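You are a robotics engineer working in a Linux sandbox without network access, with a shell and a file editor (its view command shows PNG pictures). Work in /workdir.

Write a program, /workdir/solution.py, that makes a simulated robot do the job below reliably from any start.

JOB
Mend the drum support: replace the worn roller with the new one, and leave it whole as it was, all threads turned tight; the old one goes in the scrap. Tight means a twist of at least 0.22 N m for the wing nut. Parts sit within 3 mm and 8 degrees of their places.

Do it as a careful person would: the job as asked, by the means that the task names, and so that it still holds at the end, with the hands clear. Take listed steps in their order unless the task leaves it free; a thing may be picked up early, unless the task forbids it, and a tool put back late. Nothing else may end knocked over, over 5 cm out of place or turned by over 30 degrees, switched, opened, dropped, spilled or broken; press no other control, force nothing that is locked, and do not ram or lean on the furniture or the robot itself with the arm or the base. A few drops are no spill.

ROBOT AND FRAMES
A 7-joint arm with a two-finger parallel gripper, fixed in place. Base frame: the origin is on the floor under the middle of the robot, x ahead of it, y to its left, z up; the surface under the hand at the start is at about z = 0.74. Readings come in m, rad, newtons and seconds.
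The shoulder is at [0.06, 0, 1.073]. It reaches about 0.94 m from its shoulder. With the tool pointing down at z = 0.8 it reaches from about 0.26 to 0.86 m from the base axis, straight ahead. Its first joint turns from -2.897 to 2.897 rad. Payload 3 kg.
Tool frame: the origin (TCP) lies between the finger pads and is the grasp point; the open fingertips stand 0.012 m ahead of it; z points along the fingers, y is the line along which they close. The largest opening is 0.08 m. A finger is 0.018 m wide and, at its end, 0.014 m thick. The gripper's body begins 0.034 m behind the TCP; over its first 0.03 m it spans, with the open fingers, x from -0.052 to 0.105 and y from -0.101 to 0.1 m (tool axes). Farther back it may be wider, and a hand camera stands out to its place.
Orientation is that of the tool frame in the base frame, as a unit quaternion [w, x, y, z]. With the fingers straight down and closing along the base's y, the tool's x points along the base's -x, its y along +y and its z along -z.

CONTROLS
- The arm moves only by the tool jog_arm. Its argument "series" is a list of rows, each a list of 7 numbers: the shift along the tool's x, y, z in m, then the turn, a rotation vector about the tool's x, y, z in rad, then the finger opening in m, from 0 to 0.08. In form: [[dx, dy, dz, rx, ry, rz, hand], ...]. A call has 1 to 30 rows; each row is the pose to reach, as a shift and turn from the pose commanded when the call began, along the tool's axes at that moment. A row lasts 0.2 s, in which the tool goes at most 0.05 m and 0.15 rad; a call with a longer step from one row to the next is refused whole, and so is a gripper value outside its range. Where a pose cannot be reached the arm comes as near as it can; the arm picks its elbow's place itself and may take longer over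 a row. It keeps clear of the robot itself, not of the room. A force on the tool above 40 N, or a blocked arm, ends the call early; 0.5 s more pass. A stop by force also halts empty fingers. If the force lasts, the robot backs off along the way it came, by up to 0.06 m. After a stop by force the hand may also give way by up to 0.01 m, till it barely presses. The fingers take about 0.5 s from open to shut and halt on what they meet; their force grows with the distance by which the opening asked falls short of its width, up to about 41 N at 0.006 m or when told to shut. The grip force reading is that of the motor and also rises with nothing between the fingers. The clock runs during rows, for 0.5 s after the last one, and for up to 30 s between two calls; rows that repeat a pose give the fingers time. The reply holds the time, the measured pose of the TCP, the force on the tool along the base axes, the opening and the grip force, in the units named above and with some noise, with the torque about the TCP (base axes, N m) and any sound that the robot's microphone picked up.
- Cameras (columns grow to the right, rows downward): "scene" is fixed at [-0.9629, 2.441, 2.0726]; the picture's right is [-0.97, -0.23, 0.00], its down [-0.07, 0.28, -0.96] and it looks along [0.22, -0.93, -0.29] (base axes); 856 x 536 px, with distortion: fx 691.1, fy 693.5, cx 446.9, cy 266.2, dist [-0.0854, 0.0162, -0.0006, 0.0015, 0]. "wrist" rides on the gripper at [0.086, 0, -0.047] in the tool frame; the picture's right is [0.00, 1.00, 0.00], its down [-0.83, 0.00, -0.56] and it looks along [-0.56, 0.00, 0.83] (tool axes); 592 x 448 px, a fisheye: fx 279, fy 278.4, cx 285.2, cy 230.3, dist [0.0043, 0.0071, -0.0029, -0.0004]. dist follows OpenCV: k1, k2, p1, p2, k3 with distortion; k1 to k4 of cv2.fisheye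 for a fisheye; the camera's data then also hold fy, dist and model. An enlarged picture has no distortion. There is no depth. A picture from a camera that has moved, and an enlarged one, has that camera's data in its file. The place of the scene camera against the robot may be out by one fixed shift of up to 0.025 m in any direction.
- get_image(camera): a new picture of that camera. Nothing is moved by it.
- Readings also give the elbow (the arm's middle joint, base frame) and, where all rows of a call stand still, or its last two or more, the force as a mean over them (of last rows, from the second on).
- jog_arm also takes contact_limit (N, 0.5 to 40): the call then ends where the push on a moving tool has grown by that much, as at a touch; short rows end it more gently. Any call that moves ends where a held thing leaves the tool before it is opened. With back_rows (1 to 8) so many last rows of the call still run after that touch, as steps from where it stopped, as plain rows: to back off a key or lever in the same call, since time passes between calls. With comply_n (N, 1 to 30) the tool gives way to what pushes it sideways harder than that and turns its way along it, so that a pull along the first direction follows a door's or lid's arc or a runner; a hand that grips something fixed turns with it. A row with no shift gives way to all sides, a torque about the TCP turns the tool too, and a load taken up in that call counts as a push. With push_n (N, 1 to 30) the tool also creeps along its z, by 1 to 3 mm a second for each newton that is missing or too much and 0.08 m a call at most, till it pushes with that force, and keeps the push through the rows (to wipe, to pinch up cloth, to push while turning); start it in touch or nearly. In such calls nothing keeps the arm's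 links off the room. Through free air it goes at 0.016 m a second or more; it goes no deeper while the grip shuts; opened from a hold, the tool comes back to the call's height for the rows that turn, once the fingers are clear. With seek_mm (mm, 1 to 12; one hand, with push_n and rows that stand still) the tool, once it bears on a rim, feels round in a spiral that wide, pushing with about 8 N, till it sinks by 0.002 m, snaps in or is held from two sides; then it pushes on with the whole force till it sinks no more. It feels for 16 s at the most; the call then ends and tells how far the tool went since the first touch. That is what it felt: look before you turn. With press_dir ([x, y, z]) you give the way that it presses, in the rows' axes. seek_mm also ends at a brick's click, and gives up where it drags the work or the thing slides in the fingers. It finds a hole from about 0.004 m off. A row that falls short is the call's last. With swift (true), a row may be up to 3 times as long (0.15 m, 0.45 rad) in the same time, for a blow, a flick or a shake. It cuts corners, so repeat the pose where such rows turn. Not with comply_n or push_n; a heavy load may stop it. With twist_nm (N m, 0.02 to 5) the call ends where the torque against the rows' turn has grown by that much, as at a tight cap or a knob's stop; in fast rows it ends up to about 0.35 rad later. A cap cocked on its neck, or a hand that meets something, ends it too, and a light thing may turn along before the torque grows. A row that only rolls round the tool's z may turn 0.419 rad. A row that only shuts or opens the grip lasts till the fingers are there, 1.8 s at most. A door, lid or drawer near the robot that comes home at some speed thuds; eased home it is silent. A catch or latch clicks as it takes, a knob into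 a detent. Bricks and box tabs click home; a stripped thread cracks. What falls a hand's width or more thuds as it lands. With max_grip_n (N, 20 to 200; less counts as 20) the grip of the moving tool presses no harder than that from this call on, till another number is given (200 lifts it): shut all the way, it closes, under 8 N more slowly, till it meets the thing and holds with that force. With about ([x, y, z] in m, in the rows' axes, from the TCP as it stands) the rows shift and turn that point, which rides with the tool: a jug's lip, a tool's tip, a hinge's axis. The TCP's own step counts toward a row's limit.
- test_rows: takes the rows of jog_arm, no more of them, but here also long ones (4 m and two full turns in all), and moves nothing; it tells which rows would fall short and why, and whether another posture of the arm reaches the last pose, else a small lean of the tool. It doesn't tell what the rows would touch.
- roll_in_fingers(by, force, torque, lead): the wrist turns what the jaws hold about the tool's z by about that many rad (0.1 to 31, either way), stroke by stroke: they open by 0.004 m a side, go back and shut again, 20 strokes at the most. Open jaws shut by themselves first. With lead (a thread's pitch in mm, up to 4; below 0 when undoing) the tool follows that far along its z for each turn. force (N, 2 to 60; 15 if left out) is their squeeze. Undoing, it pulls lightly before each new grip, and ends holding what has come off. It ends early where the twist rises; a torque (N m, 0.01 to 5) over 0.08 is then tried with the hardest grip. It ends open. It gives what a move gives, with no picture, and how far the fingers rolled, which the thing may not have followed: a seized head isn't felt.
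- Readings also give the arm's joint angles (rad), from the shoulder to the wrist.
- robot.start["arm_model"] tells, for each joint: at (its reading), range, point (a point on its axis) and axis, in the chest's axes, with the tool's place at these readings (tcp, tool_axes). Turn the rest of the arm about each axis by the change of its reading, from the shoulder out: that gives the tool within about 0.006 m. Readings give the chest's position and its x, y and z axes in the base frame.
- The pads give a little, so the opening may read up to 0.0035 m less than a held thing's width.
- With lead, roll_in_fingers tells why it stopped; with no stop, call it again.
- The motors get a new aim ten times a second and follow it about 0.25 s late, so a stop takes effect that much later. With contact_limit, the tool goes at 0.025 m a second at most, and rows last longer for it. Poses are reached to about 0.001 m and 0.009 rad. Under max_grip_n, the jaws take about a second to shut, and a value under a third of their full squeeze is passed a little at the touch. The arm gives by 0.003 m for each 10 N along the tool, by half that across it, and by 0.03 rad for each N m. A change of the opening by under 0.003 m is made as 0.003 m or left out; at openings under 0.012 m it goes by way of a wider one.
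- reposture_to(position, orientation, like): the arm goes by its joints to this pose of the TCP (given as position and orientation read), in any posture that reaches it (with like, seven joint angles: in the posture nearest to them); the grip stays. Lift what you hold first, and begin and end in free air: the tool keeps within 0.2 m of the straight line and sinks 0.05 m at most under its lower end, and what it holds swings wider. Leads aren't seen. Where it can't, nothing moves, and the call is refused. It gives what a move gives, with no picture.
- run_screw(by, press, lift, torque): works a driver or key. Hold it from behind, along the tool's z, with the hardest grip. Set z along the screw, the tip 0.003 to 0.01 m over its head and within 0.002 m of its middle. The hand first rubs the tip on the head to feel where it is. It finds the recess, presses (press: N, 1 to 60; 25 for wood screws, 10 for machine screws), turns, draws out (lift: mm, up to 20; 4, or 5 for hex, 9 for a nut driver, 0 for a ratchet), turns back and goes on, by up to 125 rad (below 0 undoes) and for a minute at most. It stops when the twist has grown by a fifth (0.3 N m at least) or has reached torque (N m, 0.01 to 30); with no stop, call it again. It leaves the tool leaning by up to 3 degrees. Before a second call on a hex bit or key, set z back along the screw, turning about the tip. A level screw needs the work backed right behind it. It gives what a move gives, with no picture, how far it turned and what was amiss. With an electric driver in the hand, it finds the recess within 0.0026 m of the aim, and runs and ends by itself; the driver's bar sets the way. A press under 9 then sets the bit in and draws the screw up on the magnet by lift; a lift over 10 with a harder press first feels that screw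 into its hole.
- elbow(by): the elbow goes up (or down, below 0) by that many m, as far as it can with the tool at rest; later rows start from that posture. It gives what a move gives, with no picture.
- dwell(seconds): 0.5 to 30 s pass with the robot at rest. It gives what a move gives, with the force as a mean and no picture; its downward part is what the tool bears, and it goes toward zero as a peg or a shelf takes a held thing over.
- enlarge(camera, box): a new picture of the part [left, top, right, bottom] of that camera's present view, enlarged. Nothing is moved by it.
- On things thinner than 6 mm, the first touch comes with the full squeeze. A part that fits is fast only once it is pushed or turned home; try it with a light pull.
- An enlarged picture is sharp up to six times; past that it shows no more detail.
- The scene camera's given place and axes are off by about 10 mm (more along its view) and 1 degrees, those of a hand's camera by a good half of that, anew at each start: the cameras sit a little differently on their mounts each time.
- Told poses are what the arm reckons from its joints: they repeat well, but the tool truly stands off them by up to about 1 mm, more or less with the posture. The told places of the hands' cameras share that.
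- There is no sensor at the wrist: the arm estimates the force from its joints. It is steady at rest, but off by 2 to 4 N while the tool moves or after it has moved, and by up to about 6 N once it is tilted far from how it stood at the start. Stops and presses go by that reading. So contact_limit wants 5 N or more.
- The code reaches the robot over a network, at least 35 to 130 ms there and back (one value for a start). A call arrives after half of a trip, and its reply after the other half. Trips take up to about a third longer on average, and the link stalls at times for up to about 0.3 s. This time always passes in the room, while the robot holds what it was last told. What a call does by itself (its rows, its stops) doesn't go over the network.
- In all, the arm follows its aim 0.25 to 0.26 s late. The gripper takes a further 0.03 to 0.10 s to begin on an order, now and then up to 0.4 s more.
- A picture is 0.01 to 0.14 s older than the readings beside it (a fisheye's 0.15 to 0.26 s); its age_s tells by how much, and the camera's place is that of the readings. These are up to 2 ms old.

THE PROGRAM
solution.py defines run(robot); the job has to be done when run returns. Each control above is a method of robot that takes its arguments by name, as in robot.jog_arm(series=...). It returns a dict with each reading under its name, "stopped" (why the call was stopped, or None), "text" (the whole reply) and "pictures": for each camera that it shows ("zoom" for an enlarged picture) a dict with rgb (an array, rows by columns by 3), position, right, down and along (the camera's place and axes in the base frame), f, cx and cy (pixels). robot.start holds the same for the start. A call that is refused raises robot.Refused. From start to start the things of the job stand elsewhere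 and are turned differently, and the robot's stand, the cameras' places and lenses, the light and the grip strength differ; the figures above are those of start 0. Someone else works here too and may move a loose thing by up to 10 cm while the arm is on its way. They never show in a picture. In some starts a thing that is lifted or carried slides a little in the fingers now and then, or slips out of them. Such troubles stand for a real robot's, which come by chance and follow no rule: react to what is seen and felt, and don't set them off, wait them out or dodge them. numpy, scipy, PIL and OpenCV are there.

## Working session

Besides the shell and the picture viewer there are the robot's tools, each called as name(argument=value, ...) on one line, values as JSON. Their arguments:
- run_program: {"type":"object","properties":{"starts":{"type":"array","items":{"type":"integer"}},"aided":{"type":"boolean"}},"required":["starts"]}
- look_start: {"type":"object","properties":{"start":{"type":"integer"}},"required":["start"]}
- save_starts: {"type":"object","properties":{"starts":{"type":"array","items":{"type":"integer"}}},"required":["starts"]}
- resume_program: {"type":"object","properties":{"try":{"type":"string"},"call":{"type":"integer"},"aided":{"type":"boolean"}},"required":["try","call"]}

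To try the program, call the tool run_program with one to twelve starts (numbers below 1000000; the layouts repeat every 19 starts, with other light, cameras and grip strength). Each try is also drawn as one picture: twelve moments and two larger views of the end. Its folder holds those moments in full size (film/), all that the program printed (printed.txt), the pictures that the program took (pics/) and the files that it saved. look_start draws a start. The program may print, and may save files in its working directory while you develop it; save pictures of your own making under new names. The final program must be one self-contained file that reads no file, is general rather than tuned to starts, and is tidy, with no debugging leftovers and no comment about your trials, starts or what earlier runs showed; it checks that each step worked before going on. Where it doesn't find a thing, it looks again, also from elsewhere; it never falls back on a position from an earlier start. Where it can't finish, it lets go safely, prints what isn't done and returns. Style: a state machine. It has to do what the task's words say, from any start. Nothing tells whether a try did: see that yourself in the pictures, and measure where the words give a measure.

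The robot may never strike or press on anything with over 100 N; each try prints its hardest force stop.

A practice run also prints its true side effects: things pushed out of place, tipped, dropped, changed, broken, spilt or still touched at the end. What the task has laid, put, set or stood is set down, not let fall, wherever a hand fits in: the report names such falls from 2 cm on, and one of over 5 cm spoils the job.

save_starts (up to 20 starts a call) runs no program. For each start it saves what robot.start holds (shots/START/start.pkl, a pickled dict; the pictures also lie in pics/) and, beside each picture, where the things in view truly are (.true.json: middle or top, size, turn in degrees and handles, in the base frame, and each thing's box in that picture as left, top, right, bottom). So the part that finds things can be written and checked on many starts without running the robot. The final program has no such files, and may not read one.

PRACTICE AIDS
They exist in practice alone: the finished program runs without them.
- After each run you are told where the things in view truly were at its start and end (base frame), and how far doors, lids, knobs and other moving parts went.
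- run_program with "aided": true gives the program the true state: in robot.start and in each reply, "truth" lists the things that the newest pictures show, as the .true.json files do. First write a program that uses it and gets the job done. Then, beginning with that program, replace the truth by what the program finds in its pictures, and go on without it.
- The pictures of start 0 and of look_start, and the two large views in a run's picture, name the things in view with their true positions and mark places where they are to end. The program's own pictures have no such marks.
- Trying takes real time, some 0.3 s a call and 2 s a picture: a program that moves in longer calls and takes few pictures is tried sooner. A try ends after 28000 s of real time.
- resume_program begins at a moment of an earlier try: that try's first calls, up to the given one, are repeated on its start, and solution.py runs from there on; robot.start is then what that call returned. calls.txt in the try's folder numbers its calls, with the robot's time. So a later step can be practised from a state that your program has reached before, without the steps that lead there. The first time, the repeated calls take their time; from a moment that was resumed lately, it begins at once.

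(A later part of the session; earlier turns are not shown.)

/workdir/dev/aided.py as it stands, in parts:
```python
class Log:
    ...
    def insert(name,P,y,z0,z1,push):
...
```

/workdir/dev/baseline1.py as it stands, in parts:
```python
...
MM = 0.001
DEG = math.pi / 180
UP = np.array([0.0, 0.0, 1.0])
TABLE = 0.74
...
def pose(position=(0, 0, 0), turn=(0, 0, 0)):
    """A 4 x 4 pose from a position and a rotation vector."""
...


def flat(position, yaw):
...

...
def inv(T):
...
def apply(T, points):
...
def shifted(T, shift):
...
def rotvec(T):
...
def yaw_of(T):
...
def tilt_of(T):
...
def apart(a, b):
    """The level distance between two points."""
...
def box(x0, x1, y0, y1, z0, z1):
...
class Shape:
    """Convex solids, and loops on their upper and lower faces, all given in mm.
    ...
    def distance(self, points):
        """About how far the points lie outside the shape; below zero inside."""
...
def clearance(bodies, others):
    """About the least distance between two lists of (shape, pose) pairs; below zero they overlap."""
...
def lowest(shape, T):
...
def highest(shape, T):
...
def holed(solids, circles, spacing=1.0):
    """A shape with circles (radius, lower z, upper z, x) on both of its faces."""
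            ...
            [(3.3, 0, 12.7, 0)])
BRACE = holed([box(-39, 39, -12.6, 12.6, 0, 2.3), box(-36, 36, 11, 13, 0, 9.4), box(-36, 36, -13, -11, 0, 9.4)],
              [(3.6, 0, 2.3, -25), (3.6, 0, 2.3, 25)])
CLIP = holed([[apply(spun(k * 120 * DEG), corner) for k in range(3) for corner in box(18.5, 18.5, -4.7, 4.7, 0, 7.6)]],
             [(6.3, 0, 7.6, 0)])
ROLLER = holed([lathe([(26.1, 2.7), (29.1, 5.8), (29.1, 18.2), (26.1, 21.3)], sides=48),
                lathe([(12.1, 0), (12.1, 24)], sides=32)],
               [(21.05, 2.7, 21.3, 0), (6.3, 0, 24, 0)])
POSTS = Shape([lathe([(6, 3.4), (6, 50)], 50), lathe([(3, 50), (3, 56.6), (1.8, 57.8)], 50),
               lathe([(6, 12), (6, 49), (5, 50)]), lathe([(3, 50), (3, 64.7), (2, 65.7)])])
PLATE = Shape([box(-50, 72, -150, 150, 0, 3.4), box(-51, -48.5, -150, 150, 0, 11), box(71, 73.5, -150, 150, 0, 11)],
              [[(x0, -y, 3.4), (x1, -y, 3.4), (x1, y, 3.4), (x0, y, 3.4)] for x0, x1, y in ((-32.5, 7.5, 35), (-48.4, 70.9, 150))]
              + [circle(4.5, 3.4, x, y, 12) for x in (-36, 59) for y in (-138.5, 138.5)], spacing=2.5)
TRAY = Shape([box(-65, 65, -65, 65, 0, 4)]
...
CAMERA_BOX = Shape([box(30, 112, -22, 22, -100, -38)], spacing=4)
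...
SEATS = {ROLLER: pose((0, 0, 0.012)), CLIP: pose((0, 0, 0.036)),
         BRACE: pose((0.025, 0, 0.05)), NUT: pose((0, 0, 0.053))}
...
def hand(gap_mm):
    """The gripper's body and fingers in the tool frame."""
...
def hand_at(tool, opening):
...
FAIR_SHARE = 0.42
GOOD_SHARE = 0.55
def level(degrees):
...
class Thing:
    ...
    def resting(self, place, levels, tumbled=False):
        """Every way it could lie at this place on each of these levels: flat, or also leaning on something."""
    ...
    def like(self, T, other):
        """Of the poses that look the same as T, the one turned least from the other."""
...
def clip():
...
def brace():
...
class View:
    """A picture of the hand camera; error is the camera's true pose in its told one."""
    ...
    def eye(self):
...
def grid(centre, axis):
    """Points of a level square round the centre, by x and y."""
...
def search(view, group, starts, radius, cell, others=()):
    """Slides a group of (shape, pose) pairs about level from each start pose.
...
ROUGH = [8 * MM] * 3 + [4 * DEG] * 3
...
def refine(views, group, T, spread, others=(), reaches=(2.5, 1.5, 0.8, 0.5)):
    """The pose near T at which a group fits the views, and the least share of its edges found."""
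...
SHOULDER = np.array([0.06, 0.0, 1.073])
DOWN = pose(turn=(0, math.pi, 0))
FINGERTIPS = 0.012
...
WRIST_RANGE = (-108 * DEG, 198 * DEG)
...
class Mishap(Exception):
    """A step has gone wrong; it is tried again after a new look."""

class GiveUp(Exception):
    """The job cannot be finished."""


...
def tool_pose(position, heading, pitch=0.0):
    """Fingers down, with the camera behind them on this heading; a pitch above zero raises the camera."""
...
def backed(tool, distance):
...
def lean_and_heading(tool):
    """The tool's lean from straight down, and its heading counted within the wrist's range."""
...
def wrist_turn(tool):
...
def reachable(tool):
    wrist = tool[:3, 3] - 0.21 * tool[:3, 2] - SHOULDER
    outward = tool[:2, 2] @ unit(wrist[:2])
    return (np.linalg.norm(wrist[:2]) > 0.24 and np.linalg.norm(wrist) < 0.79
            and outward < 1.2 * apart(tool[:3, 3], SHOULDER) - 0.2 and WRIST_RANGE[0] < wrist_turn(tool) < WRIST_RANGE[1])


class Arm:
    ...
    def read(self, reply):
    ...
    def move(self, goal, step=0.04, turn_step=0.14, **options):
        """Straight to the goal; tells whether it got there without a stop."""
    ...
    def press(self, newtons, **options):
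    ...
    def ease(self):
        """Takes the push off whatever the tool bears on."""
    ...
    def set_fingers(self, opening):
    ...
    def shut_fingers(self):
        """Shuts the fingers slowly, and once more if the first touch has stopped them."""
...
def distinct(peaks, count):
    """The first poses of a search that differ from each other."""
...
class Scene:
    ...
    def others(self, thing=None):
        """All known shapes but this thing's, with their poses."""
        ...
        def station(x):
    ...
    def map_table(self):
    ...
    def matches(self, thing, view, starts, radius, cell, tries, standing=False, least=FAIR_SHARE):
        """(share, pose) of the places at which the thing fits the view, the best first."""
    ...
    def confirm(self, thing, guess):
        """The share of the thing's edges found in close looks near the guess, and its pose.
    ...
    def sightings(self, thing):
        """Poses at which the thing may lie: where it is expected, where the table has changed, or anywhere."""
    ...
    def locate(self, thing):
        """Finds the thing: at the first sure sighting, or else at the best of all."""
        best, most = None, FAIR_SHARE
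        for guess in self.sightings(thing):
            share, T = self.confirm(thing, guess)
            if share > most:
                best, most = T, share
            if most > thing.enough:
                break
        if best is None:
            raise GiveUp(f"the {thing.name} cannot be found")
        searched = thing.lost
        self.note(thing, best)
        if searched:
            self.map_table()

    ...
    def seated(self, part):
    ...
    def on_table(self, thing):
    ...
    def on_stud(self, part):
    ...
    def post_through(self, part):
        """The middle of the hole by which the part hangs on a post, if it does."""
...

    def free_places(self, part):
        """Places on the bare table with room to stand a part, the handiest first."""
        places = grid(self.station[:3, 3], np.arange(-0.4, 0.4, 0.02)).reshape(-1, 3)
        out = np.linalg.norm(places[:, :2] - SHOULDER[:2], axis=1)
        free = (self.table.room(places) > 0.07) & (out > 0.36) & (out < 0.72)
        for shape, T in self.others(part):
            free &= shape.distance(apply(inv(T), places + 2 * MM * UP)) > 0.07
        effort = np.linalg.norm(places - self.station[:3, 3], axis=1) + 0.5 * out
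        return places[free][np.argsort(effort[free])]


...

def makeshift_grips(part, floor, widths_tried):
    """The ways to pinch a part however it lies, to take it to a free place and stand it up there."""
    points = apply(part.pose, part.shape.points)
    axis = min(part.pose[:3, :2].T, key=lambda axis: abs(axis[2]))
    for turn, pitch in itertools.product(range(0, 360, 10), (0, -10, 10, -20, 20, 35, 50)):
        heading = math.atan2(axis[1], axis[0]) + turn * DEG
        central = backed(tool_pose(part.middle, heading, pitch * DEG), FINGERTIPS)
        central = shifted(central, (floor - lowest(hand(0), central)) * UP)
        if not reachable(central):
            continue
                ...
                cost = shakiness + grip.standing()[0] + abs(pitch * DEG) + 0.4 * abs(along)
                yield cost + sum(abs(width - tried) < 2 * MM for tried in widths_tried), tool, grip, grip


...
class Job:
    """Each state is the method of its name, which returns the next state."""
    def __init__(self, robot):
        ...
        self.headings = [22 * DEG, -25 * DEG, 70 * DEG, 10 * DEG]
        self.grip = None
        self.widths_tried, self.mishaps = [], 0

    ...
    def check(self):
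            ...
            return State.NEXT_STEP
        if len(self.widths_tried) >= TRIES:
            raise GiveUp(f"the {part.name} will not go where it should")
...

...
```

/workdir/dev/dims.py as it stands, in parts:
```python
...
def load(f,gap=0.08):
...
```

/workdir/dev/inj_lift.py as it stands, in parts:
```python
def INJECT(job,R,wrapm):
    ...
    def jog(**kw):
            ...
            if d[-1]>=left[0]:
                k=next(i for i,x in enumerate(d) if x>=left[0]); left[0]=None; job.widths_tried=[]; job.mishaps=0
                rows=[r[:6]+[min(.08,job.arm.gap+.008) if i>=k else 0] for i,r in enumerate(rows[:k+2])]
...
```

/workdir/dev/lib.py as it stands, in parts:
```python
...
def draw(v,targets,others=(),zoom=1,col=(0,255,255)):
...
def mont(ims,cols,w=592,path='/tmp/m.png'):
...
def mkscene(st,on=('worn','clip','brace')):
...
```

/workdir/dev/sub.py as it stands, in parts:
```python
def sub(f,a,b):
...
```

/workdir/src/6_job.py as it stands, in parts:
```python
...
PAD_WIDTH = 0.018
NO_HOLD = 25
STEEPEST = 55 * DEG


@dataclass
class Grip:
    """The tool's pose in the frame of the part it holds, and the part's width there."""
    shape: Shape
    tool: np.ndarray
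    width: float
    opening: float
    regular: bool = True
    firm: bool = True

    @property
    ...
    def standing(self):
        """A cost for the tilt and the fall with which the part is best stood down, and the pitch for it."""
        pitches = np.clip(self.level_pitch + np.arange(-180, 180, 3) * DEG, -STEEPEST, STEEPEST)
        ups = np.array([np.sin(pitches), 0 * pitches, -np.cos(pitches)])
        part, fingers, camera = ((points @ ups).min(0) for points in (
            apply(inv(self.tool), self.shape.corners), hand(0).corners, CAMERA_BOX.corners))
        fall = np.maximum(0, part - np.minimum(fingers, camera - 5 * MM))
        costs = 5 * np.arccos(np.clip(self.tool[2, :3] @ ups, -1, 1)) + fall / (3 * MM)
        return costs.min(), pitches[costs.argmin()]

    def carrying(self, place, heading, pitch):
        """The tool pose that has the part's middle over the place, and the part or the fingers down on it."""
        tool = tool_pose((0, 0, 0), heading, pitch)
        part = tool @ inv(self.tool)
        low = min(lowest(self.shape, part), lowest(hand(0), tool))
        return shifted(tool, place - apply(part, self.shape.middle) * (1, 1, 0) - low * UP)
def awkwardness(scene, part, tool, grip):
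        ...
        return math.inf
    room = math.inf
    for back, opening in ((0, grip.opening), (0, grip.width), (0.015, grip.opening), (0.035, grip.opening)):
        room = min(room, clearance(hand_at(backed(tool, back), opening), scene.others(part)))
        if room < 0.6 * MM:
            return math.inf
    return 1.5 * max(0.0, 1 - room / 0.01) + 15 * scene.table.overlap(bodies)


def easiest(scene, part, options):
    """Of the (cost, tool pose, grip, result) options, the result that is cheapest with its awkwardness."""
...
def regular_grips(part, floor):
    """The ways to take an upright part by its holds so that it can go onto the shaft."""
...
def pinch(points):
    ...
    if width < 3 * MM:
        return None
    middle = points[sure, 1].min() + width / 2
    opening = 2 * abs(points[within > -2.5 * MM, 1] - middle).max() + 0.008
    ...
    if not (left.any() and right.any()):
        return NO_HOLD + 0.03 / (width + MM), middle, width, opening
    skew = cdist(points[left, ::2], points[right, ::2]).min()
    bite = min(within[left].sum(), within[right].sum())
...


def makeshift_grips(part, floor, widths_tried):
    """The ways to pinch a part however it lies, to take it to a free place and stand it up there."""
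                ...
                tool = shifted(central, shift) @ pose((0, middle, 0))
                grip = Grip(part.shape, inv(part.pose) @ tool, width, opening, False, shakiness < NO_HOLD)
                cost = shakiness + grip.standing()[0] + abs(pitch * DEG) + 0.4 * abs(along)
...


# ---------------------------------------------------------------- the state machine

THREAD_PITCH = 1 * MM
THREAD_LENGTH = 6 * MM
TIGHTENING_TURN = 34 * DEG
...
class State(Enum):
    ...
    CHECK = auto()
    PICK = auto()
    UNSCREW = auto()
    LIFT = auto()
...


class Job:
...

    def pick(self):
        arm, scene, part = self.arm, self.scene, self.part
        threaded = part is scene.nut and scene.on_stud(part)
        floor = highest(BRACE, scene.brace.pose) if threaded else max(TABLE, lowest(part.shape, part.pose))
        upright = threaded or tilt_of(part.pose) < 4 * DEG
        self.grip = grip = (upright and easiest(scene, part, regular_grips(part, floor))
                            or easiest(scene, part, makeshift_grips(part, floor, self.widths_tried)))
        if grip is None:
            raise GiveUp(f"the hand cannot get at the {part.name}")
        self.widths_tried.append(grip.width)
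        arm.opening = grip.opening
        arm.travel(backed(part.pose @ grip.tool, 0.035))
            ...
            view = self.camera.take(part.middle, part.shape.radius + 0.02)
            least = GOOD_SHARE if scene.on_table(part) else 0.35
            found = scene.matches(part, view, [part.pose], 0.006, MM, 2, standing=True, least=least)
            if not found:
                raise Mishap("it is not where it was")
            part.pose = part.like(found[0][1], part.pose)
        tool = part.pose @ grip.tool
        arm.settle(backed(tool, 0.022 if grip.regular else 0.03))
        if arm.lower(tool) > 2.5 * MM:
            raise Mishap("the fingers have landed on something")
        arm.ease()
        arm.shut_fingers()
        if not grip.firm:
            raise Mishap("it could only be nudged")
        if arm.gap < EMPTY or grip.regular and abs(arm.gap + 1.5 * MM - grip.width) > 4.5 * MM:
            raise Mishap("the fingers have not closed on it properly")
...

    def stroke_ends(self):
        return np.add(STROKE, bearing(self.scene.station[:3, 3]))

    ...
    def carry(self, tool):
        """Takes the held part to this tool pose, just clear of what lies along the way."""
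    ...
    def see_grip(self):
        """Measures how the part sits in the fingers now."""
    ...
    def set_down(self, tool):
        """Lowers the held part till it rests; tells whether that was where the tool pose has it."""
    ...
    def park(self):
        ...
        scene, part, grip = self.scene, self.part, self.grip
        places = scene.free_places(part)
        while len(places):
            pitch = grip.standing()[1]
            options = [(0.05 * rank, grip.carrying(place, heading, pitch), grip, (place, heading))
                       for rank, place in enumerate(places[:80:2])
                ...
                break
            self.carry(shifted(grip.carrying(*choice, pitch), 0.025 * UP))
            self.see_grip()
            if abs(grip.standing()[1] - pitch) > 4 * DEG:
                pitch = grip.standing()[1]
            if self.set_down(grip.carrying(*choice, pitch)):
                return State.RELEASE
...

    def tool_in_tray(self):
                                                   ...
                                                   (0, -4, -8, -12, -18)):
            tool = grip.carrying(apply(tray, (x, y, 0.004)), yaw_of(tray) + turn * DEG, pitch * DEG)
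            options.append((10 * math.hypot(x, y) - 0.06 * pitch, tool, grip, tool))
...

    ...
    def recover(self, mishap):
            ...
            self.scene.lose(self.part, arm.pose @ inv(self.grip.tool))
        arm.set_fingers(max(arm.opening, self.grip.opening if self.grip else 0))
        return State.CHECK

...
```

View /tmp/m.png

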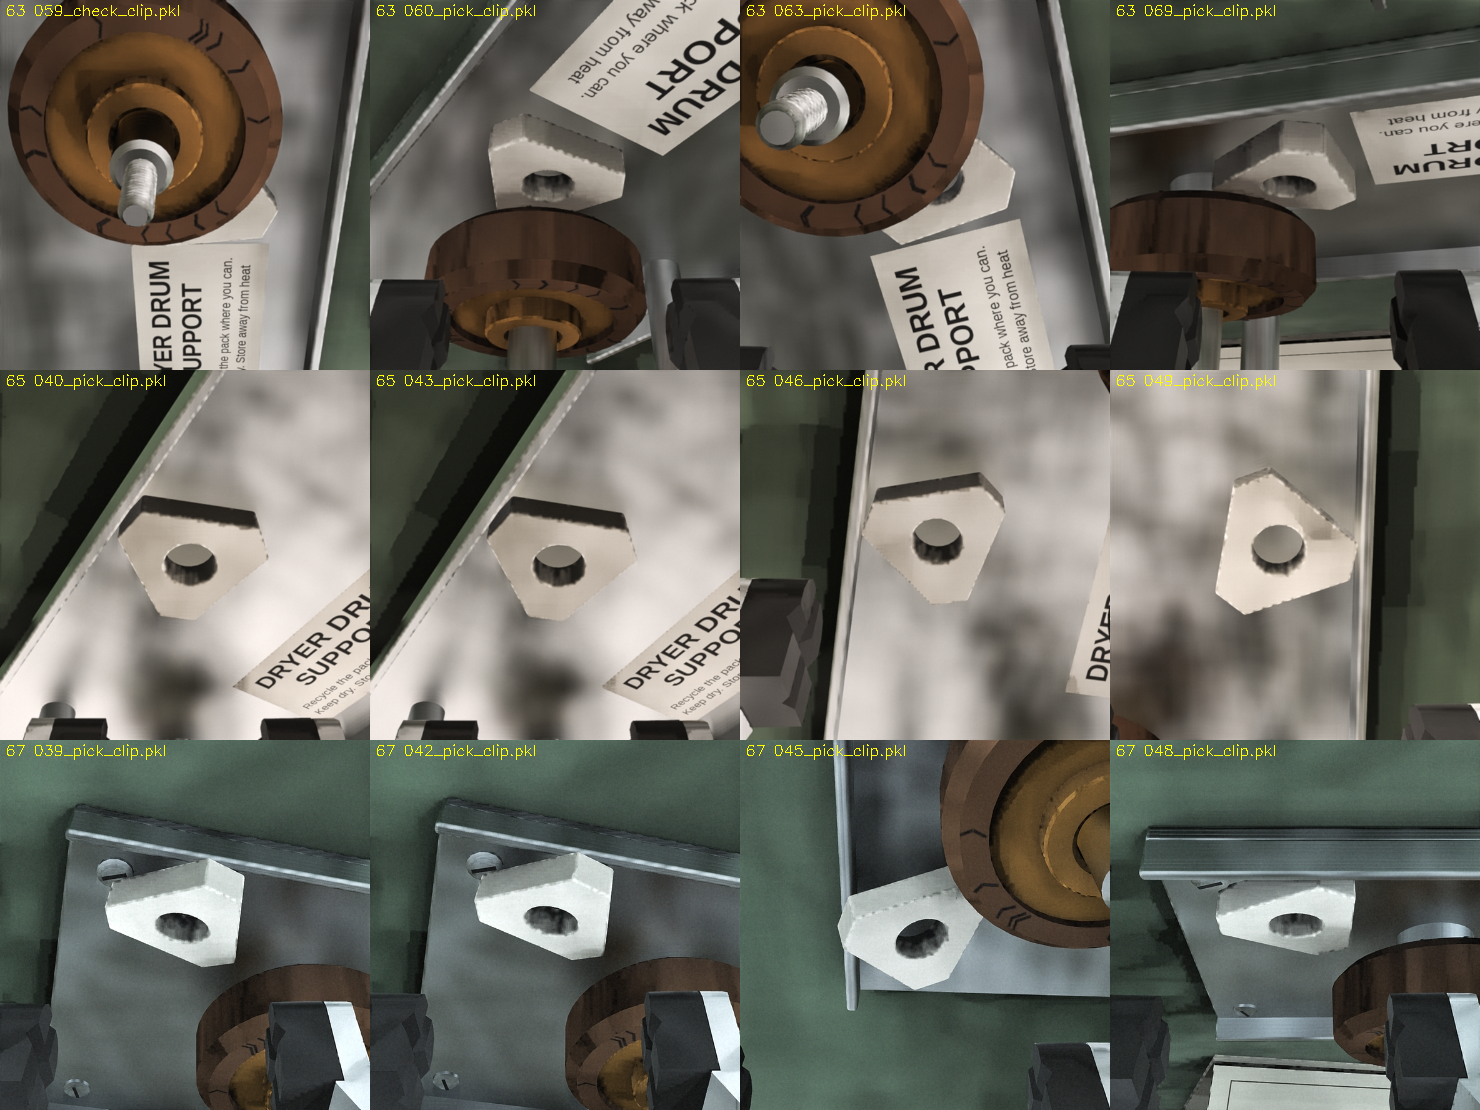

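```bash
cd /workdir && cat > /tmp/c.py <<'E'
exec(open('/workdir/dev/lib.py').read())
RIMS=Shape([box(-51,-48.5,-150,150,0,11),box(71,73.5,-150,150,0,11)])
def chk(st,clipc,pos,head,pitch,gap):
    sc=mkscene(st,('worn',)); T=flat((*clipc[:2],.7434),clipc[2]*DEG); T=shifted(T,-apply(T,CLIP.middle)*(1,1,0)+np.array([*clipc[:2],0]))
    tool=tool_pose(pos,head*DEG,pitch*DEG); low=shifted(tool,-3*MM*UP)
    print(pos,'tip',round((lowest(hand(0),tool)-.74)*1e3,1),'| 3 mm lower:',{n:round(clearance(hand_at(low,gap),[b])*1e3,1) for n,b in dict(clip=(CLIP,T),rim=(RIMS,sc.plate),roller=(ROLLER,sc.worn.pose),posts=(POSTS,st),nut2=sc.fixed[-1],brace2=sc.fixed[-2],roller2=sc.fixed[-4]).items()},'clip-rim',round(clearance([(CLIP,T)],[(RIMS,sc.plate)])*1e3,1))
st=flat((.6291,.4458,.74),45.23*DEG)
chk(st,(.61,.5366,158),(.5945,.5408,.7642),168,0,.0314)
chk(st,(.6162,.5309,154),(.6288,.5149,.7665),144,20,.054)
chk(st,(.6162,.5309,154),(.6265,.5155,.7692),-46,20,.054)
st=flat((.6602,-.03,.74),0.11*DEG)
chk(st,(.6434,-.0018,155),(.6441,.0048,.7658),-55,-10,.0399)
chk(st,(.6488,-.0014,35),(.6264,.0038,.7683),-15,-20,.0319)
E
python3 /tmp/c.py
```

```text
(0.5945, 0.5408, 0.7642) tip 12.2 | 3 mm lower: {'clip': np.float64(2.7), 'rim': np.float64(-0.6), 'roller': np.float64(19.2), 'posts': np.float64(15.6), 'nut2': np.float64(9.8), 'brace2': np.float64(3.9), 'roller2': np.float64(22.6)} clip-rim 0.0
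(0.6288, 0.5149, 0.7665) tip 12.1 | 3 mm lower: {'clip': np.float64(4.4), 'rim': np.float64(1.3), 'roller': np.float64(2.6), 'posts': np.float64(15.3), 'nut2': np.float64(21.4), 'brace2': np.float64(22.5), 'roller2': np.float64(28.6)} clip-rim -0.2
(0.6265, 0.5155, 0.7692) tip 14.8 | 3 mm lower: {'clip': np.float64(5.3), 'rim': np.float64(1.0), 'roller': np.float64(8.8), 'posts': np.float64(1.0), 'nut2': np.float64(25.4), 'brace2': np.float64(32.1), 'roller2': np.float64(55.4)} clip-rim -0.2
(0.6441, 0.0048, 0.7658) tip 12.4 | 3 mm lower: {'clip': np.float64(3.6), 'rim': np.float64(0.8), 'roller': np.float64(1.6), 'posts': np.float64(8.1), 'nut2': np.float64(25.6), 'brace2': np.float64(15.9), 'roller2': np.float64(30.2)} clip-rim 13.4
(0.6264, 0.0038, 0.7683) tip 13.9 | 3 mm lower: {'clip': np.float64(5.5), 'rim': np.float64(2.3), 'roller': np.float64(0.0), 'posts': np.float64(15.8), 'nut2': np.float64(10.9), 'brace2': np.float64(10.6), 'roller2': np.float64(18.4)} clip-rim 14.2
```

```bash
cd /workdir && cat dev/sub.py && cp -r src dev/src_v1 && cat > /tmp/e.py <<'E'
exec(open('/workdir/dev/sub.py').read())
sub('2','''BRACE = holed([box(-39, 39, -12.6, 12.6, 0, 2.3), box(-36, 36, 11, 13, 0, 9.4), box(-36, 36, -13, -11, 0, 9.4)],
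              [(3.6, 0, 2.3, -25), (3.6, 0, 2.3, 25)])''','''BRACE = holed([box(-39, 39, -12.6, 12.6, 0, 2.3), box(-36, 36, 11, 13, 0.5, 9.4), box(-36, 36, -13, -11, 0.5, 9.4)],
              [(3.6, 0, 2.3, -25), (3.6, 0, 2.3, 25)])''')
E
cat > /tmp/t.py <<'E'
exec(open('/workdir/dev/lib.py').read())
def lv(n):
    f=glob.glob(f'/workdir/runs/029_start101/pics/{n}_*.png')[0]; j=json.load(open(f[:-3]+'json')); j['rgb']=cv2.imread(f)[...,::-1].copy(); return View(j,np.eye(4))
b=brace(); ims=[]
for n,pl in((221,(.65,.07)),(224,(.65,.07)),(227,(.65,.07)),(741,(.505,.045)),(743,(.505,.045)),(745,(.505,.045)),(769,(.53,.07)),(1306,(.48,.06))):
    v=lv(n); st=[T for T in b.resting((*pl,0),[.742]) if tilt_of(T)>3]
    fs=[refine([v],b.alone,T,ROUGH,(),(3,2,1.2,.8,.5)) for T in distinct(search(v,b.alone,st,.04,MM),5)]
    T,q=max(fs,key=lambda f:f[1]); print(n,round(q,2),T[:3,3].round(4),round(tilt_of(T)/DEG)); ims.append(draw(v,[(BRACE,T)]))
mont(ims,4,380)
E
python3 /tmp/t.py; python3 /tmp/e.py; python3 /tmp/t.py
```

```text
def sub(f,a,b):
    f=f if '/' in f else __import__('glob').glob(f'/workdir/src/{f}_*.py')[0]
    s=open(f).read(); assert s.count(a)==1,(f,a,s.count(a)); open(f,'w').write(s.replace(a,b))
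221 0.58 [0.6557 0.0709 0.7475] 178
224 0.64 [0.6543 0.0701 0.7472] 179
227 0.55 [0.6565 0.0697 0.7476] 179
741 0.51 [0.4953 0.0428 0.7468] 175
743 0.56 [0.4982 0.0413 0.745 ] 180
745 0.59 [0.5016 0.046  0.7533] 177
769 0.6 [0.5434 0.0815 0.7454] 179
1306 0.6 [0.4708 0.0606 0.7506] 177
221 0.77 [0.6557 0.0709 0.7476] 178
224 0.77 [0.6544 0.0701 0.7473] 179
227 0.33 [0.6811 0.1006 0.7494] 177
741 0.77 [0.4987 0.0432 0.7459] 177
743 0.63 [0.4981 0.0413 0.7454] 179
745 0.66 [0.5009 0.0448 0.7499] 176
769 0.73 [0.5447 0.0822 0.7424] 172
1306 0.82 [0.4687 0.0642 0.7437] 178
```

View /tmp/m.png

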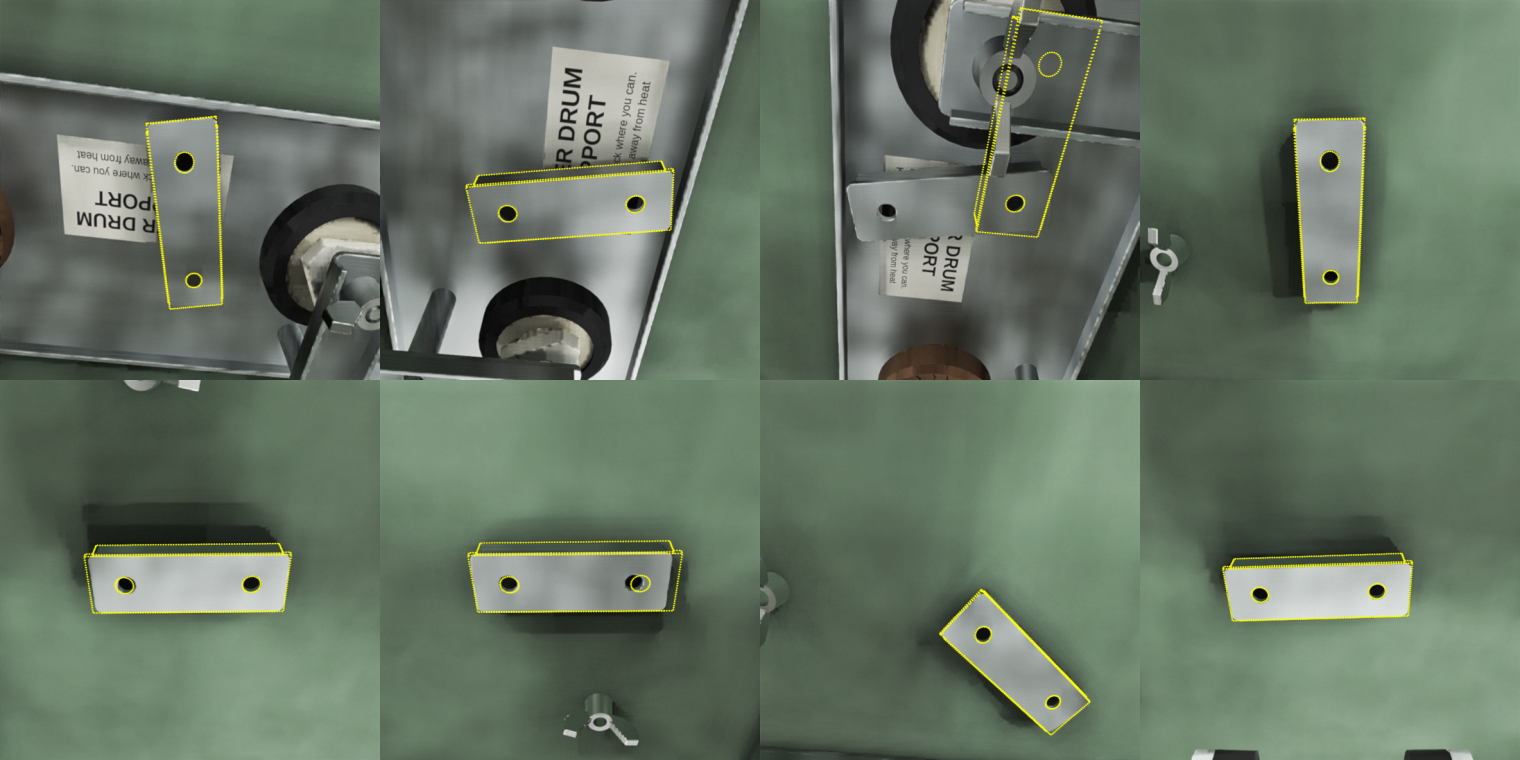

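```bash
cd /workdir && cat > /tmp/e.py <<'E'
exec(open('/workdir/dev/sub.py').read())
sub('2','''PLATE = Shape([box(-50, 72, -150, 150, 0, 3.4), box(-51, -48.5, -150, 150, 0, 11), box(71, 73.5, -150, 150, 0, 11)],
              [[(x0, -y, 3.4), (x1, -y, 3.4), (x1, y, 3.4), (x0, y, 3.4)] for x0, x1, y in ((-32.5, 7.5, 35), (-48.4, 70.9, 150))]
              + [circle''','''RIM_BOXES = [box(-51, -48.5, -150, 150, 0, 11), box(71, 73.5, -150, 150, 0, 11)]
RIMS = Shape(RIM_BOXES, spacing=2.5)
PLATE = Shape([box(-50, 72, -150, 150, 0, 3.4)] + RIM_BOXES,
              [[(x0, -y, 3.4), (x1, -y, 3.4), (x1, y, 3.4), (x0, y, 3.4)]
               for x0, x1, y in ((-32.5, 7.5, 35), (-48.4, 70.9, 150))]
              + [circle''')
sub('4','''    return (np.linalg.norm(wrist[:2]) > 0.24 and np.linalg.norm(wrist) < 0.79
            and outward < 1.2 * apart(tool[:3, 3], SHOULDER) - 0.2 and WRIST_RANGE[0] < wrist_turn(tool) < WRIST_RANGE[1])''',
'''    return (np.linalg.norm(wrist[:2]) > 0.24 and np.linalg.norm(wrist) < 0.79
            and outward < 1.2 * apart(tool[:3, 3], SHOULDER) - 0.2
            and WRIST_RANGE[0] < wrist_turn(tool) < WRIST_RANGE[1])''')
sub('5','''        """Finds the thing: at the first sure sighting, or else at the best of all."""
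        best, most = None, FAIR_SHARE
        for guess in self.sightings(thing):
            share, T = self.confirm(thing, guess)
            if share > most:
                best, most = T, share
            if most > thing.enough:
                break''','''        """Finds the thing; the more sightings there have been, the less is asked of the best one."""
        best, most = None, FAIR_SHARE
        for count, guess in enumerate(self.sightings(thing)):
            share, T = self.confirm(thing, guess)
            if share > most:
                best, most = T, share
            if best is not None and most > thing.enough - 0.01 * count:
                break''')
sub('5','''    def free_places(self, part):
        """Places on the bare table with room to stand a part, the handiest first."""
        places = grid(self.station[:3, 3], np.arange(-0.4, 0.4, 0.02)).reshape(-1, 3)
        out = np.linalg.norm(places[:, :2] - SHOULDER[:2], axis=1)
        free = (self.table.room(places) > 0.07) & (out > 0.36) & (out < 0.72)
        for shape, T in self.others(part):
            free &= shape.distance(apply(inv(T), places + 2 * MM * UP)) > 0.07
        effort = np.linalg.norm(places - self.station[:3, 3], axis=1) + 0.5 * out
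        return places[free][np.argsort(effort[free])]''','''    def free_places(self, part, wished):
        """Places on the bare table to stand a part; first the handiest with the room that is wished."""
        places = grid(self.station[:3, 3], np.arange(-0.4, 0.4, 0.02)).reshape(-1, 3)
        out = np.linalg.norm(places[:, :2] - SHOULDER[:2], axis=1)
        room = self.table.room(places)
        for shape, T in self.others(part):
            room = np.minimum(room, shape.distance(apply(inv(T), places + 2 * MM * UP)))
        free = (room > 0.07) & (out > 0.36) & (out < 0.72)
        effort = np.linalg.norm(places - self.station[:3, 3], axis=1) + 0.5 * out + 3 * np.maximum(0, wished - room)
        return places[free][np.argsort(effort[free])]''')
sub('6','''NO_HOLD = 25
STEEPEST = 55 * DEG


@dataclass
class Grip:
    """The tool's pose in the frame of the part it holds, and the part's width there."""
    shape: Shape
    tool: np.ndarray
    width: float
    opening: float
    regular: bool = True
    firm: bool = True
''','''SLIDE = 0.025
TOPPLING = 82 * DEG
LEANS = np.array([pose(turn=(0, pitch * DEG, 0)) @ pose(turn=(roll * DEG, 0, 0))
                  for pitch in range(-55, 56) for roll in (0, -18, 18)])
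UPS = (DOWN @ LEANS)[:, 2, :3].T


@lru_cache(maxsize=None)
def hand_depths(gap_mm):
    """The height of the hand's lowest point over the TCP, at each of the leans."""
    return np.minimum((hand(gap_mm).corners @ UPS).min(0), (CAMERA_BOX.corners @ UPS).min(0) - 5 * MM)


@dataclass
class Grip:
    """The tool's pose in the frame of a part, and the part's width there.

    In a regular grip the part can go onto the shaft. With a slide it is not gripped, but shifted
    that far under the shut fingers.
    """
    shape: Shape
    tool: np.ndarray
    width: float
    opening: float
    regular: bool = True
    slide: np.ndarray = None
''')
sub('6','''        """A cost for the tilt and the fall with which the part is best stood down, and the pitch for it."""
        pitches = np.clip(self.level_pitch + np.arange(-180, 180, 3) * DEG, -STEEPEST, STEEPEST)
        ups = np.array([np.sin(pitches), 0 * pitches, -np.cos(pitches)])
        part, fingers, camera = ((points @ ups).min(0) for points in (
            apply(inv(self.tool), self.shape.corners), hand(0).corners, CAMERA_BOX.corners))
        fall = np.maximum(0, part - np.minimum(fingers, camera - 5 * MM))
        costs = 5 * np.arccos(np.clip(self.tool[2, :3] @ ups, -1, 1)) + fall / (3 * MM)
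        return costs.min(), pitches[costs.argmin()]

    def carrying(self, place, heading, pitch):
        """The tool pose that has the part's middle over the place, and the part or the fingers down on it."""
        tool = tool_pose((0, 0, 0), heading, pitch)
        part = tool @ inv(self.tool)
        low = min(lowest(self.shape, part), lowest(hand(0), tool))''','''        """A cost for the tilt and the fall with which the part is best stood down, and the tool's lean for it.

        A part that cannot be brought near enough to upright to settle that way is laid down flat.
        """
        depths = (apply(inv(self.tool), self.shape.corners) @ UPS).min(0)
        falls = np.maximum(0, depths - hand_depths(round(self.width / MM)))
        tilts = np.arccos(np.clip(self.tool[2, :3] @ UPS, -1, 1))
        costs = np.where(tilts < TOPPLING, 5 * tilts, 20 - tilts) + falls / (3 * MM) + 2 * abs(UPS[1])
        return costs.min(), LEANS[costs.argmin()]

    def carrying(self, place, heading, lean):
        """The tool pose that has the part's middle over the place, and the part or the fingers down on it."""
        tool = tool_pose((0, 0, 0), heading) @ lean
        part = tool @ inv(self.tool)
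        low = min(lowest(self.shape, part), lowest(hand(round(self.width / MM)), tool))''')
sub('6','''    room = math.inf
    for back, opening in ((0, grip.opening), (0, grip.width), (0.015, grip.opening), (0.035, grip.opening)):
        room = min(room, clearance(hand_at(backed(tool, back), opening), scene.others(part)))
        if room < 0.6 * MM:
            return math.inf
''','''    passed = [(tool, grip.opening, 0.6 * MM), (tool, grip.width, 0.6 * MM)]
    passed += [(backed(tool, back), grip.opening, 2 * MM) for back in (0.003, 0.015, 0.035)]
    if grip.slide is not None:
        passed += [(shifted(tool, grip.slide * share), 0, 2 * MM) for share in (0.5, 1)]
    room = math.inf
    for T, opening, needed in passed:
        gap = clearance(hand_at(T, opening), scene.others(part))
        if gap < needed:
            return math.inf
        room = min(room, gap)
''')
sub('6','''        return NO_HOLD + 0.03 / (width + MM), middle, width, opening
''','''        return None
''')
sub('6','''width, opening, False, shakiness < NO_HOLD)''','''width, opening, regular=False)''')
sub('6','''

# ---------------------------------------------------------------- the state machine
''','''

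def slides(part, others):
    """The ways to press on a cramped part with shut fingers and shift it to where it has more room."""
    walls = [(RIMS if shape is PLATE else shape, T) for shape, T in others]

    def room(shift):
        return min(0.02, clearance([(part.shape, shifted(part.pose, shift))], walls))

    now = room(np.zeros(3))
    ways = [SLIDE * level(angle) for angle in range(0, 360, 30)]
    gains = [(room(way) - now, way) for way in ways if min(room(way / 4), room(way / 2)) > now - MM]
    ways = sorted((entry for entry in gains if entry[0] > 5 * MM), key=lambda entry: -entry[0])[:3]
    points = apply(part.pose, part.shape.points)
    spots = grid(part.middle, np.linspace(-1, 1, 9) * (part.shape.radius + 4 * MM)).reshape(-1, 3)
    for heading, spot in itertools.product(np.arange(0, 360, 30) * DEG, spots):
        within = ((PAD_WIDTH / 2, 0.014) - abs(apply(inv(flat(spot, heading)), points)[:, :2])).min(1)
        top = points[within > -1.5 * MM, 2].max(initial=TABLE)
        touched = points[(within > 3 * MM) & (points[:, 2] > top - MM)]
        for gain, way in ways if len(touched) > 4 else ():
            tool = tool_pose((*spot[:2], top + FINGERTIPS), heading)
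            grip = Grip(part.shape, inv(part.pose) @ tool, 0, 0, regular=False, slide=way)
            yield 10 / len(touched) + 100 * (apart(touched.mean(0), part.middle) - gain), tool, grip, grip


# ---------------------------------------------------------------- the state machine
''')
sub('6','''    PICK = auto()
''','''    REVIEW = auto()
    PICK = auto()
    SLIDE = auto()
''')
sub('4','''class GiveUp(Exception):''','''class Obstructed(Mishap):
    """Something is where there should have been room."""


class GiveUp(Exception):''')
sub('6','''    def pick(self):
        arm, scene, part = self.arm, self.scene, self.part
        threaded = part is scene.nut and scene.on_stud(part)
        floor = highest(BRACE, scene.brace.pose) if threaded else max(TABLE, lowest(part.shape, part.pose))
        upright = threaded or tilt_of(part.pose) < 4 * DEG
        self.grip = grip = (upright and easiest(scene, part, regular_grips(part, floor))
                            or easiest(scene, part, makeshift_grips(part, floor, self.widths_tried)))
        if grip is None:
            raise GiveUp(f"the hand cannot get at the {part.name}")
        self.widths_tried.append(grip.width)
''','''    def review(self):
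        """Finds the other loose things anew, as one of them may have come into the way."""
        for thing in self.scene.things:
            if not (thing is self.part or self.scene.seated(thing)):
                self.scene.locate(thing)
        self.scene.map_table()
        return State.CHECK

    def choose_grip(self, threaded):
        """A regular grip, a makeshift one or a slide; once gripping has gone wrong, making room comes first."""
        scene, part = self.scene, self.part
        floor = highest(BRACE, scene.brace.pose) if threaded else max(TABLE, lowest(part.shape, part.pose))
        kinds = [makeshift_grips(part, floor, self.widths_tried)]
        if threaded or tilt_of(part.pose) < 4 * DEG:
            kinds.insert(0, regular_grips(part, floor))
        if scene.post_through(part) is None:
            first = self.mishaps > 1 and self.grip.slide is None
            kinds.insert(0 if first else len(kinds), slides(part, scene.others(part)))
        for options in kinds:
            grip = easiest(scene, part, options)
            if grip:
                return grip
        raise GiveUp(f"the hand cannot get at the {part.name}")

    def pick(self):
        arm, scene, part = self.arm, self.scene, self.part
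        threaded = part is scene.nut and scene.on_stud(part)
        self.grip = grip = self.choose_grip(threaded)
        self.widths_tried.append(grip.width)
''')
sub('6','''            least = GOOD_SHARE if scene.on_table(part) else 0.35
            found = scene.matches(part, view, [part.pose], 0.006, MM, 2, standing=True, least=least)
            if not found:
                raise Mishap("it is not where it was")
            part.pose = part.like(found[0][1], part.pose)
''','''            found = scene.matches(part, view, [part.pose], 0.006, MM, 2, standing=True, least=GOOD_SHARE)
            if found:
                part.pose = part.like(found[0][1], part.pose)
            elif scene.on_table(part):
                raise Mishap("it is not where it was")
''')
sub('6','''            raise Mishap("the fingers have landed on something")
        arm.ease()
        arm.shut_fingers()
        if not grip.firm:
            raise Mishap("it could only be nudged")
''','''            raise Obstructed("the fingers have landed on something")
        if grip.slide is not None:
            return State.SLIDE
        arm.ease()
        arm.shut_fingers()
''')
sub('6','''    def stroke_ends(self):''','''    def slide(self):
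        arm, part = self.arm, self.part
        arm.press(8)
        arm.move(shifted(arm.aim, self.grip.slide), step=2 * MM, push_n=8)
        part.pose = shifted(part.pose, self.grip.slide)
        arm.move(shifted(arm.aim, 0.03 * UP), step=0.01)
        return State.CHECK

    def stroke_ends(self):''')
sub('6','''        places = scene.free_places(part)
        while len(places):
            pitch = grip.standing()[1]
            options = [(0.05 * rank, grip.carrying(place, heading, pitch), grip, (place, heading))''','''        places = scene.free_places(part, 0 if grip.regular else 0.15)
        while len(places):
            lean = grip.standing()[1]
            options = [(0.05 * rank, grip.carrying(place, heading, lean), grip, (place, heading))''')
sub('6','''            self.carry(shifted(grip.carrying(*choice, pitch), 0.025 * UP))
            self.see_grip()
            if abs(grip.standing()[1] - pitch) > 4 * DEG:
                pitch = grip.standing()[1]
            if self.set_down(grip.carrying(*choice, pitch)):''','''            self.carry(shifted(grip.carrying(*choice, lean), 0.025 * UP))
            self.see_grip()
            if tilt_of(inv(lean) @ grip.standing()[1]) > 4 * DEG:
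                continue
            if self.set_down(grip.carrying(*choice, lean)):''')
sub('6','''            tool = grip.carrying(apply(tray, (x, y, 0.004)), yaw_of(tray) + turn * DEG, pitch * DEG)''',
'''            lean = pose(turn=(0, pitch * DEG, 0))
            tool = grip.carrying(apply(tray, (x, y, 0.004)), yaw_of(tray) + turn * DEG, lean)''')
sub('6','''        arm.set_fingers(max(arm.opening, self.grip.opening if self.grip else 0))
        return State.CHECK''','''        arm.set_fingers(max(arm.opening, self.grip.opening if self.grip else 0))
        return State.REVIEW if isinstance(mishap, Obstructed) else State.CHECK''')
E
python3 /tmp/e.py && grep -n "def park" -A24 src/6_job.py
```

```text
412:    def park(self):
413-        """Stands the part on a free place, as upright as the hand can lean."""
414-        scene, part, grip = self.scene, self.part, self.grip
415-        places = scene.free_places(part, 0 if grip.regular else 0.15)
416-        while len(places):
417-            lean = grip.standing()[1]
418-            options = [(0.05 * rank, grip.carrying(place, heading, lean), grip, (place, heading))
419-                       for rank, place in enumerate(places[:80:2])
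420-                       for heading in bearing(place) + np.arange(-90, 91, 45) * DEG]
421-            choice = easiest(scene, part, options)
422-            if choice is None:
423-                break
424-            self.carry(shifted(grip.carrying(*choice, lean), 0.025 * UP))
425-            self.see_grip()
426-            if tilt_of(inv(lean) @ grip.standing()[1]) > 4 * DEG:
427-                continue
428-            if self.set_down(grip.carrying(*choice, lean)):
429-                return State.RELEASE
430-            places = places[np.linalg.norm(places - choice[0], axis=1) > 0.09]
431-        raise GiveUp(f"there is no room to put the {part.name} down")
432-
433-    def tool_in_tray(self):
434-        grip, tray = replace(self.grip, opening=self.grip.width + 0.008), self.scene.tray.pose
435-        options = []
436-        for x, y, turn, pitch in itertools.product((0, -0.02, 0.02), (0, -0.02, 0.02), range(0, 360, 45),
```

```bash
cd /workdir && cat > /tmp/e.py <<'E'
exec(open('/workdir/dev/sub.py').read())
sub('6','''            if tilt_of(inv(lean) @ grip.standing()[1]) > 4 * DEG:
                continue
''','''            if 4 * DEG < tilt_of(inv(lean) @ grip.standing()[1]) < 25 * DEG:
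                lean = grip.standing()[1]
''')
sub('6','def makeshift_grips(part, floor, widths_tried):','def makeshift_grips(part, floor, tried):')
sub('6','sum(abs(width - tried) < 2 * MM for tried in widths_tried)','sum(abs(width - earlier.width) < 2 * MM for earlier in tried)')
sub('6','''        self.grip = None
        self.widths_tried, self.mishaps = [], 0''','''        self.grip = None
        self.tried, self.mishaps = [], 0''')
sub('6','''        self.widths_tried, self.mishaps = [], 0''','''        self.tried, self.mishaps = [], 0''')
sub('6','len(self.widths_tried)','len(self.tried)')
sub('6','floor, self.widths_tried)]','floor, self.tried)]')
sub('6','''            first = self.mishaps > 1 and self.grip.slide is None
''','''            first = self.mishaps > 1 and all(grip.slide is None for grip in self.tried[-1:])
''')
sub('6','self.widths_tried.append(grip.width)','self.tried.append(grip)')
E
python3 /tmp/e.py; sed -i 's/job.widths_tried/job.tried/' dev/inj_*.py
cat > dev/g4.py <<'E'
exec(open('/workdir/dev/lib.py').read())
FREE=type('T',(),{'room':lambda s,p:1,'overlap':lambda s,b:0})()
def lie(part,turn,xy,z,yaw):
    T=pose(turn=np.multiply(turn,DEG)); T=shifted(T,-apply(T,part.shape.middle)*(1,1,0)-lowest(part.shape,T)*UP); part.pose=flat((*xy,z),yaw*DEG)@T
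def plan(sc,part,name,mishaps=1):
    sc.table=FREE; part.lost=False; part.seat=sc.station@SEATS[part.shape]; t=time.time()
    j=Job.__new__(Job); j.scene=sc; j.steps=[(part,State.PARK)]; j.tried=[]; j.mishaps=mishaps
    try: g=j.choose_grip(False)
    except GiveUp: print(name,'NONE',round(time.time()-t,1)); return
    T=part.pose@g.tool; lean,h=lean_and_heading(T); c,L=g.standing()
    s=f'{name}: {time.time()-t:.1f}s reg{g.regular} w{g.width*1e3:.1f} pitch{lean@T[:3,1]/DEG:.0f} turn{wrist_turn(T)/DEG:.0f} tip{(lowest(hand(0),T)-.74)*1e3:.1f} tcp{(g.tool[:3,3]*1e3).round()}'
    print(s,f'SLIDE {(g.slide@sc.station[:3,:3]*1e3).round()}' if g.slide is not None else f'stand{c:.1f} lean{(rotvec(L)/DEG).round()} tilt{tilt_of(DOWN@L@inv(g.tool))/DEG:.0f}'); return g
E
cat > /tmp/t.py <<'E'
exec(open('/workdir/dev/g4.py').read())
for st,xy,yaw,n in((flat((.6291,.4458,.74),45.23*DEG),(.61,.5366),158,'65a'),(flat((.6291,.4458,.74),45.23*DEG),(.6162,.5309),154,'65b'),(flat((.6602,-.03,.74),0),(.6434,-.0018),155,'63a'),(flat((.6602,-.03,.74),0),(.6464,-.0011),153,'63b')):
    sc=mkscene(st,('worn',)); p=sc.clip
    for m in (1,2):
        lie(p,(0,0,0),xy,.7434,yaw)
        for k in range(3):
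            g=plan(sc,p,f'{n} m{m} k{k}',m if k==0 else 1)
            if g is None or g.slide is None: break
            p.pose=shifted(p.pose,g.slide)
st=flat((.66,-.03,.74),0); sc=mkscene(st,('worn','clip')); p=sc.brace
for turn,xy,z,yaw in(((180,0,0),(.655,.07),.7434,0),((180,0,0),(.508,.043),.74,0),((180,0,0),(.455,.043),.74,0),((180,0,0),(.455,.043),.74,45),((180,0,0),(.455,.043),.74,90),((90,0,0),(.5,.043),.74,20)):
    lie(p,turn,xy,z,yaw); plan(sc,p,f'brace {turn[0]} {xy} {yaw}')
sc=mkscene(st); p=sc.nut
for turn,xy,z,yaw in(((0,94,0),(.5,.04),.74,0),((0,94,0),(.5,.04),.74,70),((133,0,0),(.5,.04),.74,0),((54,0,0),(.5,.04),.74,30),((0,94,0),(.64,.01),.7434,0)):
    lie(p,turn,xy,z,yaw); plan(sc,p,f'nut {turn} {xy} {yaw}')
p=sc.new; lie(p,(90,0,0),(.5,.04),.74,30); plan(sc,p,'roller')
E
python3 /tmp/t.py
```

```text
65a m1 k0: 7.2s regFalse w0.0 pitch0 turn106 tip11.0 tcp[ 3.  0. 20.] SLIDE [-24.   7.   0.]
65a m1 k1: 2.7s regFalse w31.8 pitch10 turn-97 tip8.0 tcp[-1. -2. 18.] stand0.0 lean[ 0. 10.  0.] tilt0
65a m2 k0: 2.6s regFalse w0.0 pitch0 turn106 tip11.0 tcp[ 3.  0. 20.] SLIDE [-24.   7.   0.]
65a m2 k1: 2.8s regFalse w31.8 pitch10 turn-97 tip8.0 tcp[-1. -2. 18.] stand0.0 lean[ 0. 10.  0.] tilt0
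65b m1 k0: 6.1s regFalse w0.0 pitch0 turn106 tip11.0 tcp[ 3. -0. 20.] SLIDE [-24.   7.   0.]
65b m1 k1: 2.7s regFalse w31.8 pitch10 turn-100 tip8.0 tcp[-1. -2. 18.] stand0.0 lean[ 0. 10.  0.] tilt0
65b m2 k0: 2.2s regFalse w0.0 pitch0 turn106 tip11.0 tcp[ 3. -0. 20.] SLIDE [-24.   7.   0.]
65b m2 k1: 2.8s regFalse w31.8 pitch10 turn-100 tip8.0 tcp[-1. -2. 18.] stand0.0 lean[ 0. 10.  0.] tilt0
63a m1 k0: 3.7s regFalse w31.8 pitch-10 turn-55 tip8.0 tcp[ 5. -6. 18.] stand0.0 lean[  0. -10.   0.] tilt0
63a m2 k0: 1.5s regFalse w0.0 pitch-0 turn-60 tip11.0 tcp[11. -3. 20.] SLIDE [ 0. 25.  0.]
63a m2 k1: 2.7s regFalse w31.8 pitch-0 turn-57 tip8.0 tcp[-2. -2. 17.] stand0.0 lean[0. 0. 0.] tilt0
63b m1 k0: 8.4s regFalse w0.0 pitch-0 turn-61 tip11.0 tcp[11. -3. 20.] SLIDE [ 0. 25.  0.]
63b m1 k1: 2.7s regFalse w31.8 pitch-0 turn-59 tip8.0 tcp[-2. -2. 17.] stand0.0 lean[0. 0. 0.] tilt0
63b m2 k0: 1.9s regFalse w0.0 pitch-0 turn-61 tip11.0 tcp[11. -3. 20.] SLIDE [ 0. 25.  0.]
63b m2 k1: 2.7s regFalse w31.8 pitch-0 turn-59 tip8.0 tcp[-2. -2. 17.] stand0.0 lean[0. 0. 0.] tilt0
brace 180 (0.655, 0.07) 0: 2.2s regFalse w26.0 pitch-20 turn-7 tip8.0 tcp[-28.   0. -10.] stand16.9 lean[  0. -20.   0.] tilt180
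brace 180 (0.508, 0.043) 0: 0.7s regFalse w26.0 pitch50 turn-5 tip4.6 tcp[ 21.   0. -10.] stand9.4 lean[  0. -49.   0.] tilt81
brace 180 (0.455, 0.043) 0: 0.6s regFalse w26.0 pitch50 turn-6 tip0.8 tcp[39.  0. -6.] stand6.6 lean[  0. -54.   0.] tilt76
brace 180 (0.455, 0.043) 45: 0.5s regFalse w26.0 pitch50 turn36 tip0.8 tcp[39.  0. -6.] stand6.6 lean[  0. -54.   0.] tilt76
brace 180 (0.455, 0.043) 90: 0.6s regFalse w26.0 pitch50 turn78 tip0.8 tcp[39.  0. -6.] stand6.6 lean[  0. -54.   0.] tilt76
brace 90 (0.5, 0.043) 20: 1.0s regFalse w9.4 pitch0 turn14 tip8.5 tcp[0. 7. 5.] stand6.9 lean[18.  0.  0.] tilt72
nut (0, 94, 0) (0.5, 0.04) 0: 1.1s regFalse w35.6 pitch35 turn-5 tip0.8 tcp[-10.   0.  21.] stand2.6 lean[  0. -29.   0.] tilt30
nut (0, 94, 0) (0.5, 0.04) 70: 0.8s regFalse w36.6 pitch-20 turn-106 tip0.8 tcp[-9.  0. 18.] stand1.9 lean[ 0. 55.  0.] tilt21
nut (133, 0, 0) (0.5, 0.04) 0: 1.3s regFalse w14.0 pitch-20 turn85 tip19.0 tcp[0. 8. 1.] stand5.1 lean[ 0. 55.  0.] tilt58
nut (54, 0, 0) (0.5, 0.04) 30: 0.9s regFalse w13.1 pitch0 turn115 tip4.6 tcp[ 0.  1. 16.] stand0.0 lean[ 0. 54.  0.] tilt0
nut (0, 94, 0) (0.64, 0.01) 0: 5.2s regFalse w14.0 pitch20 turn179 tip4.2 tcp[-8.  0. -8.] stand7.2 lean[ 0. 55.  0.] tilt59
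roller: 1.6s regFalse w58.2 pitch-20 turn115 tip13.0 tcp[ 0. -2. 16.] stand1.3 lean[ 0. 55.  0.] tilt15
```

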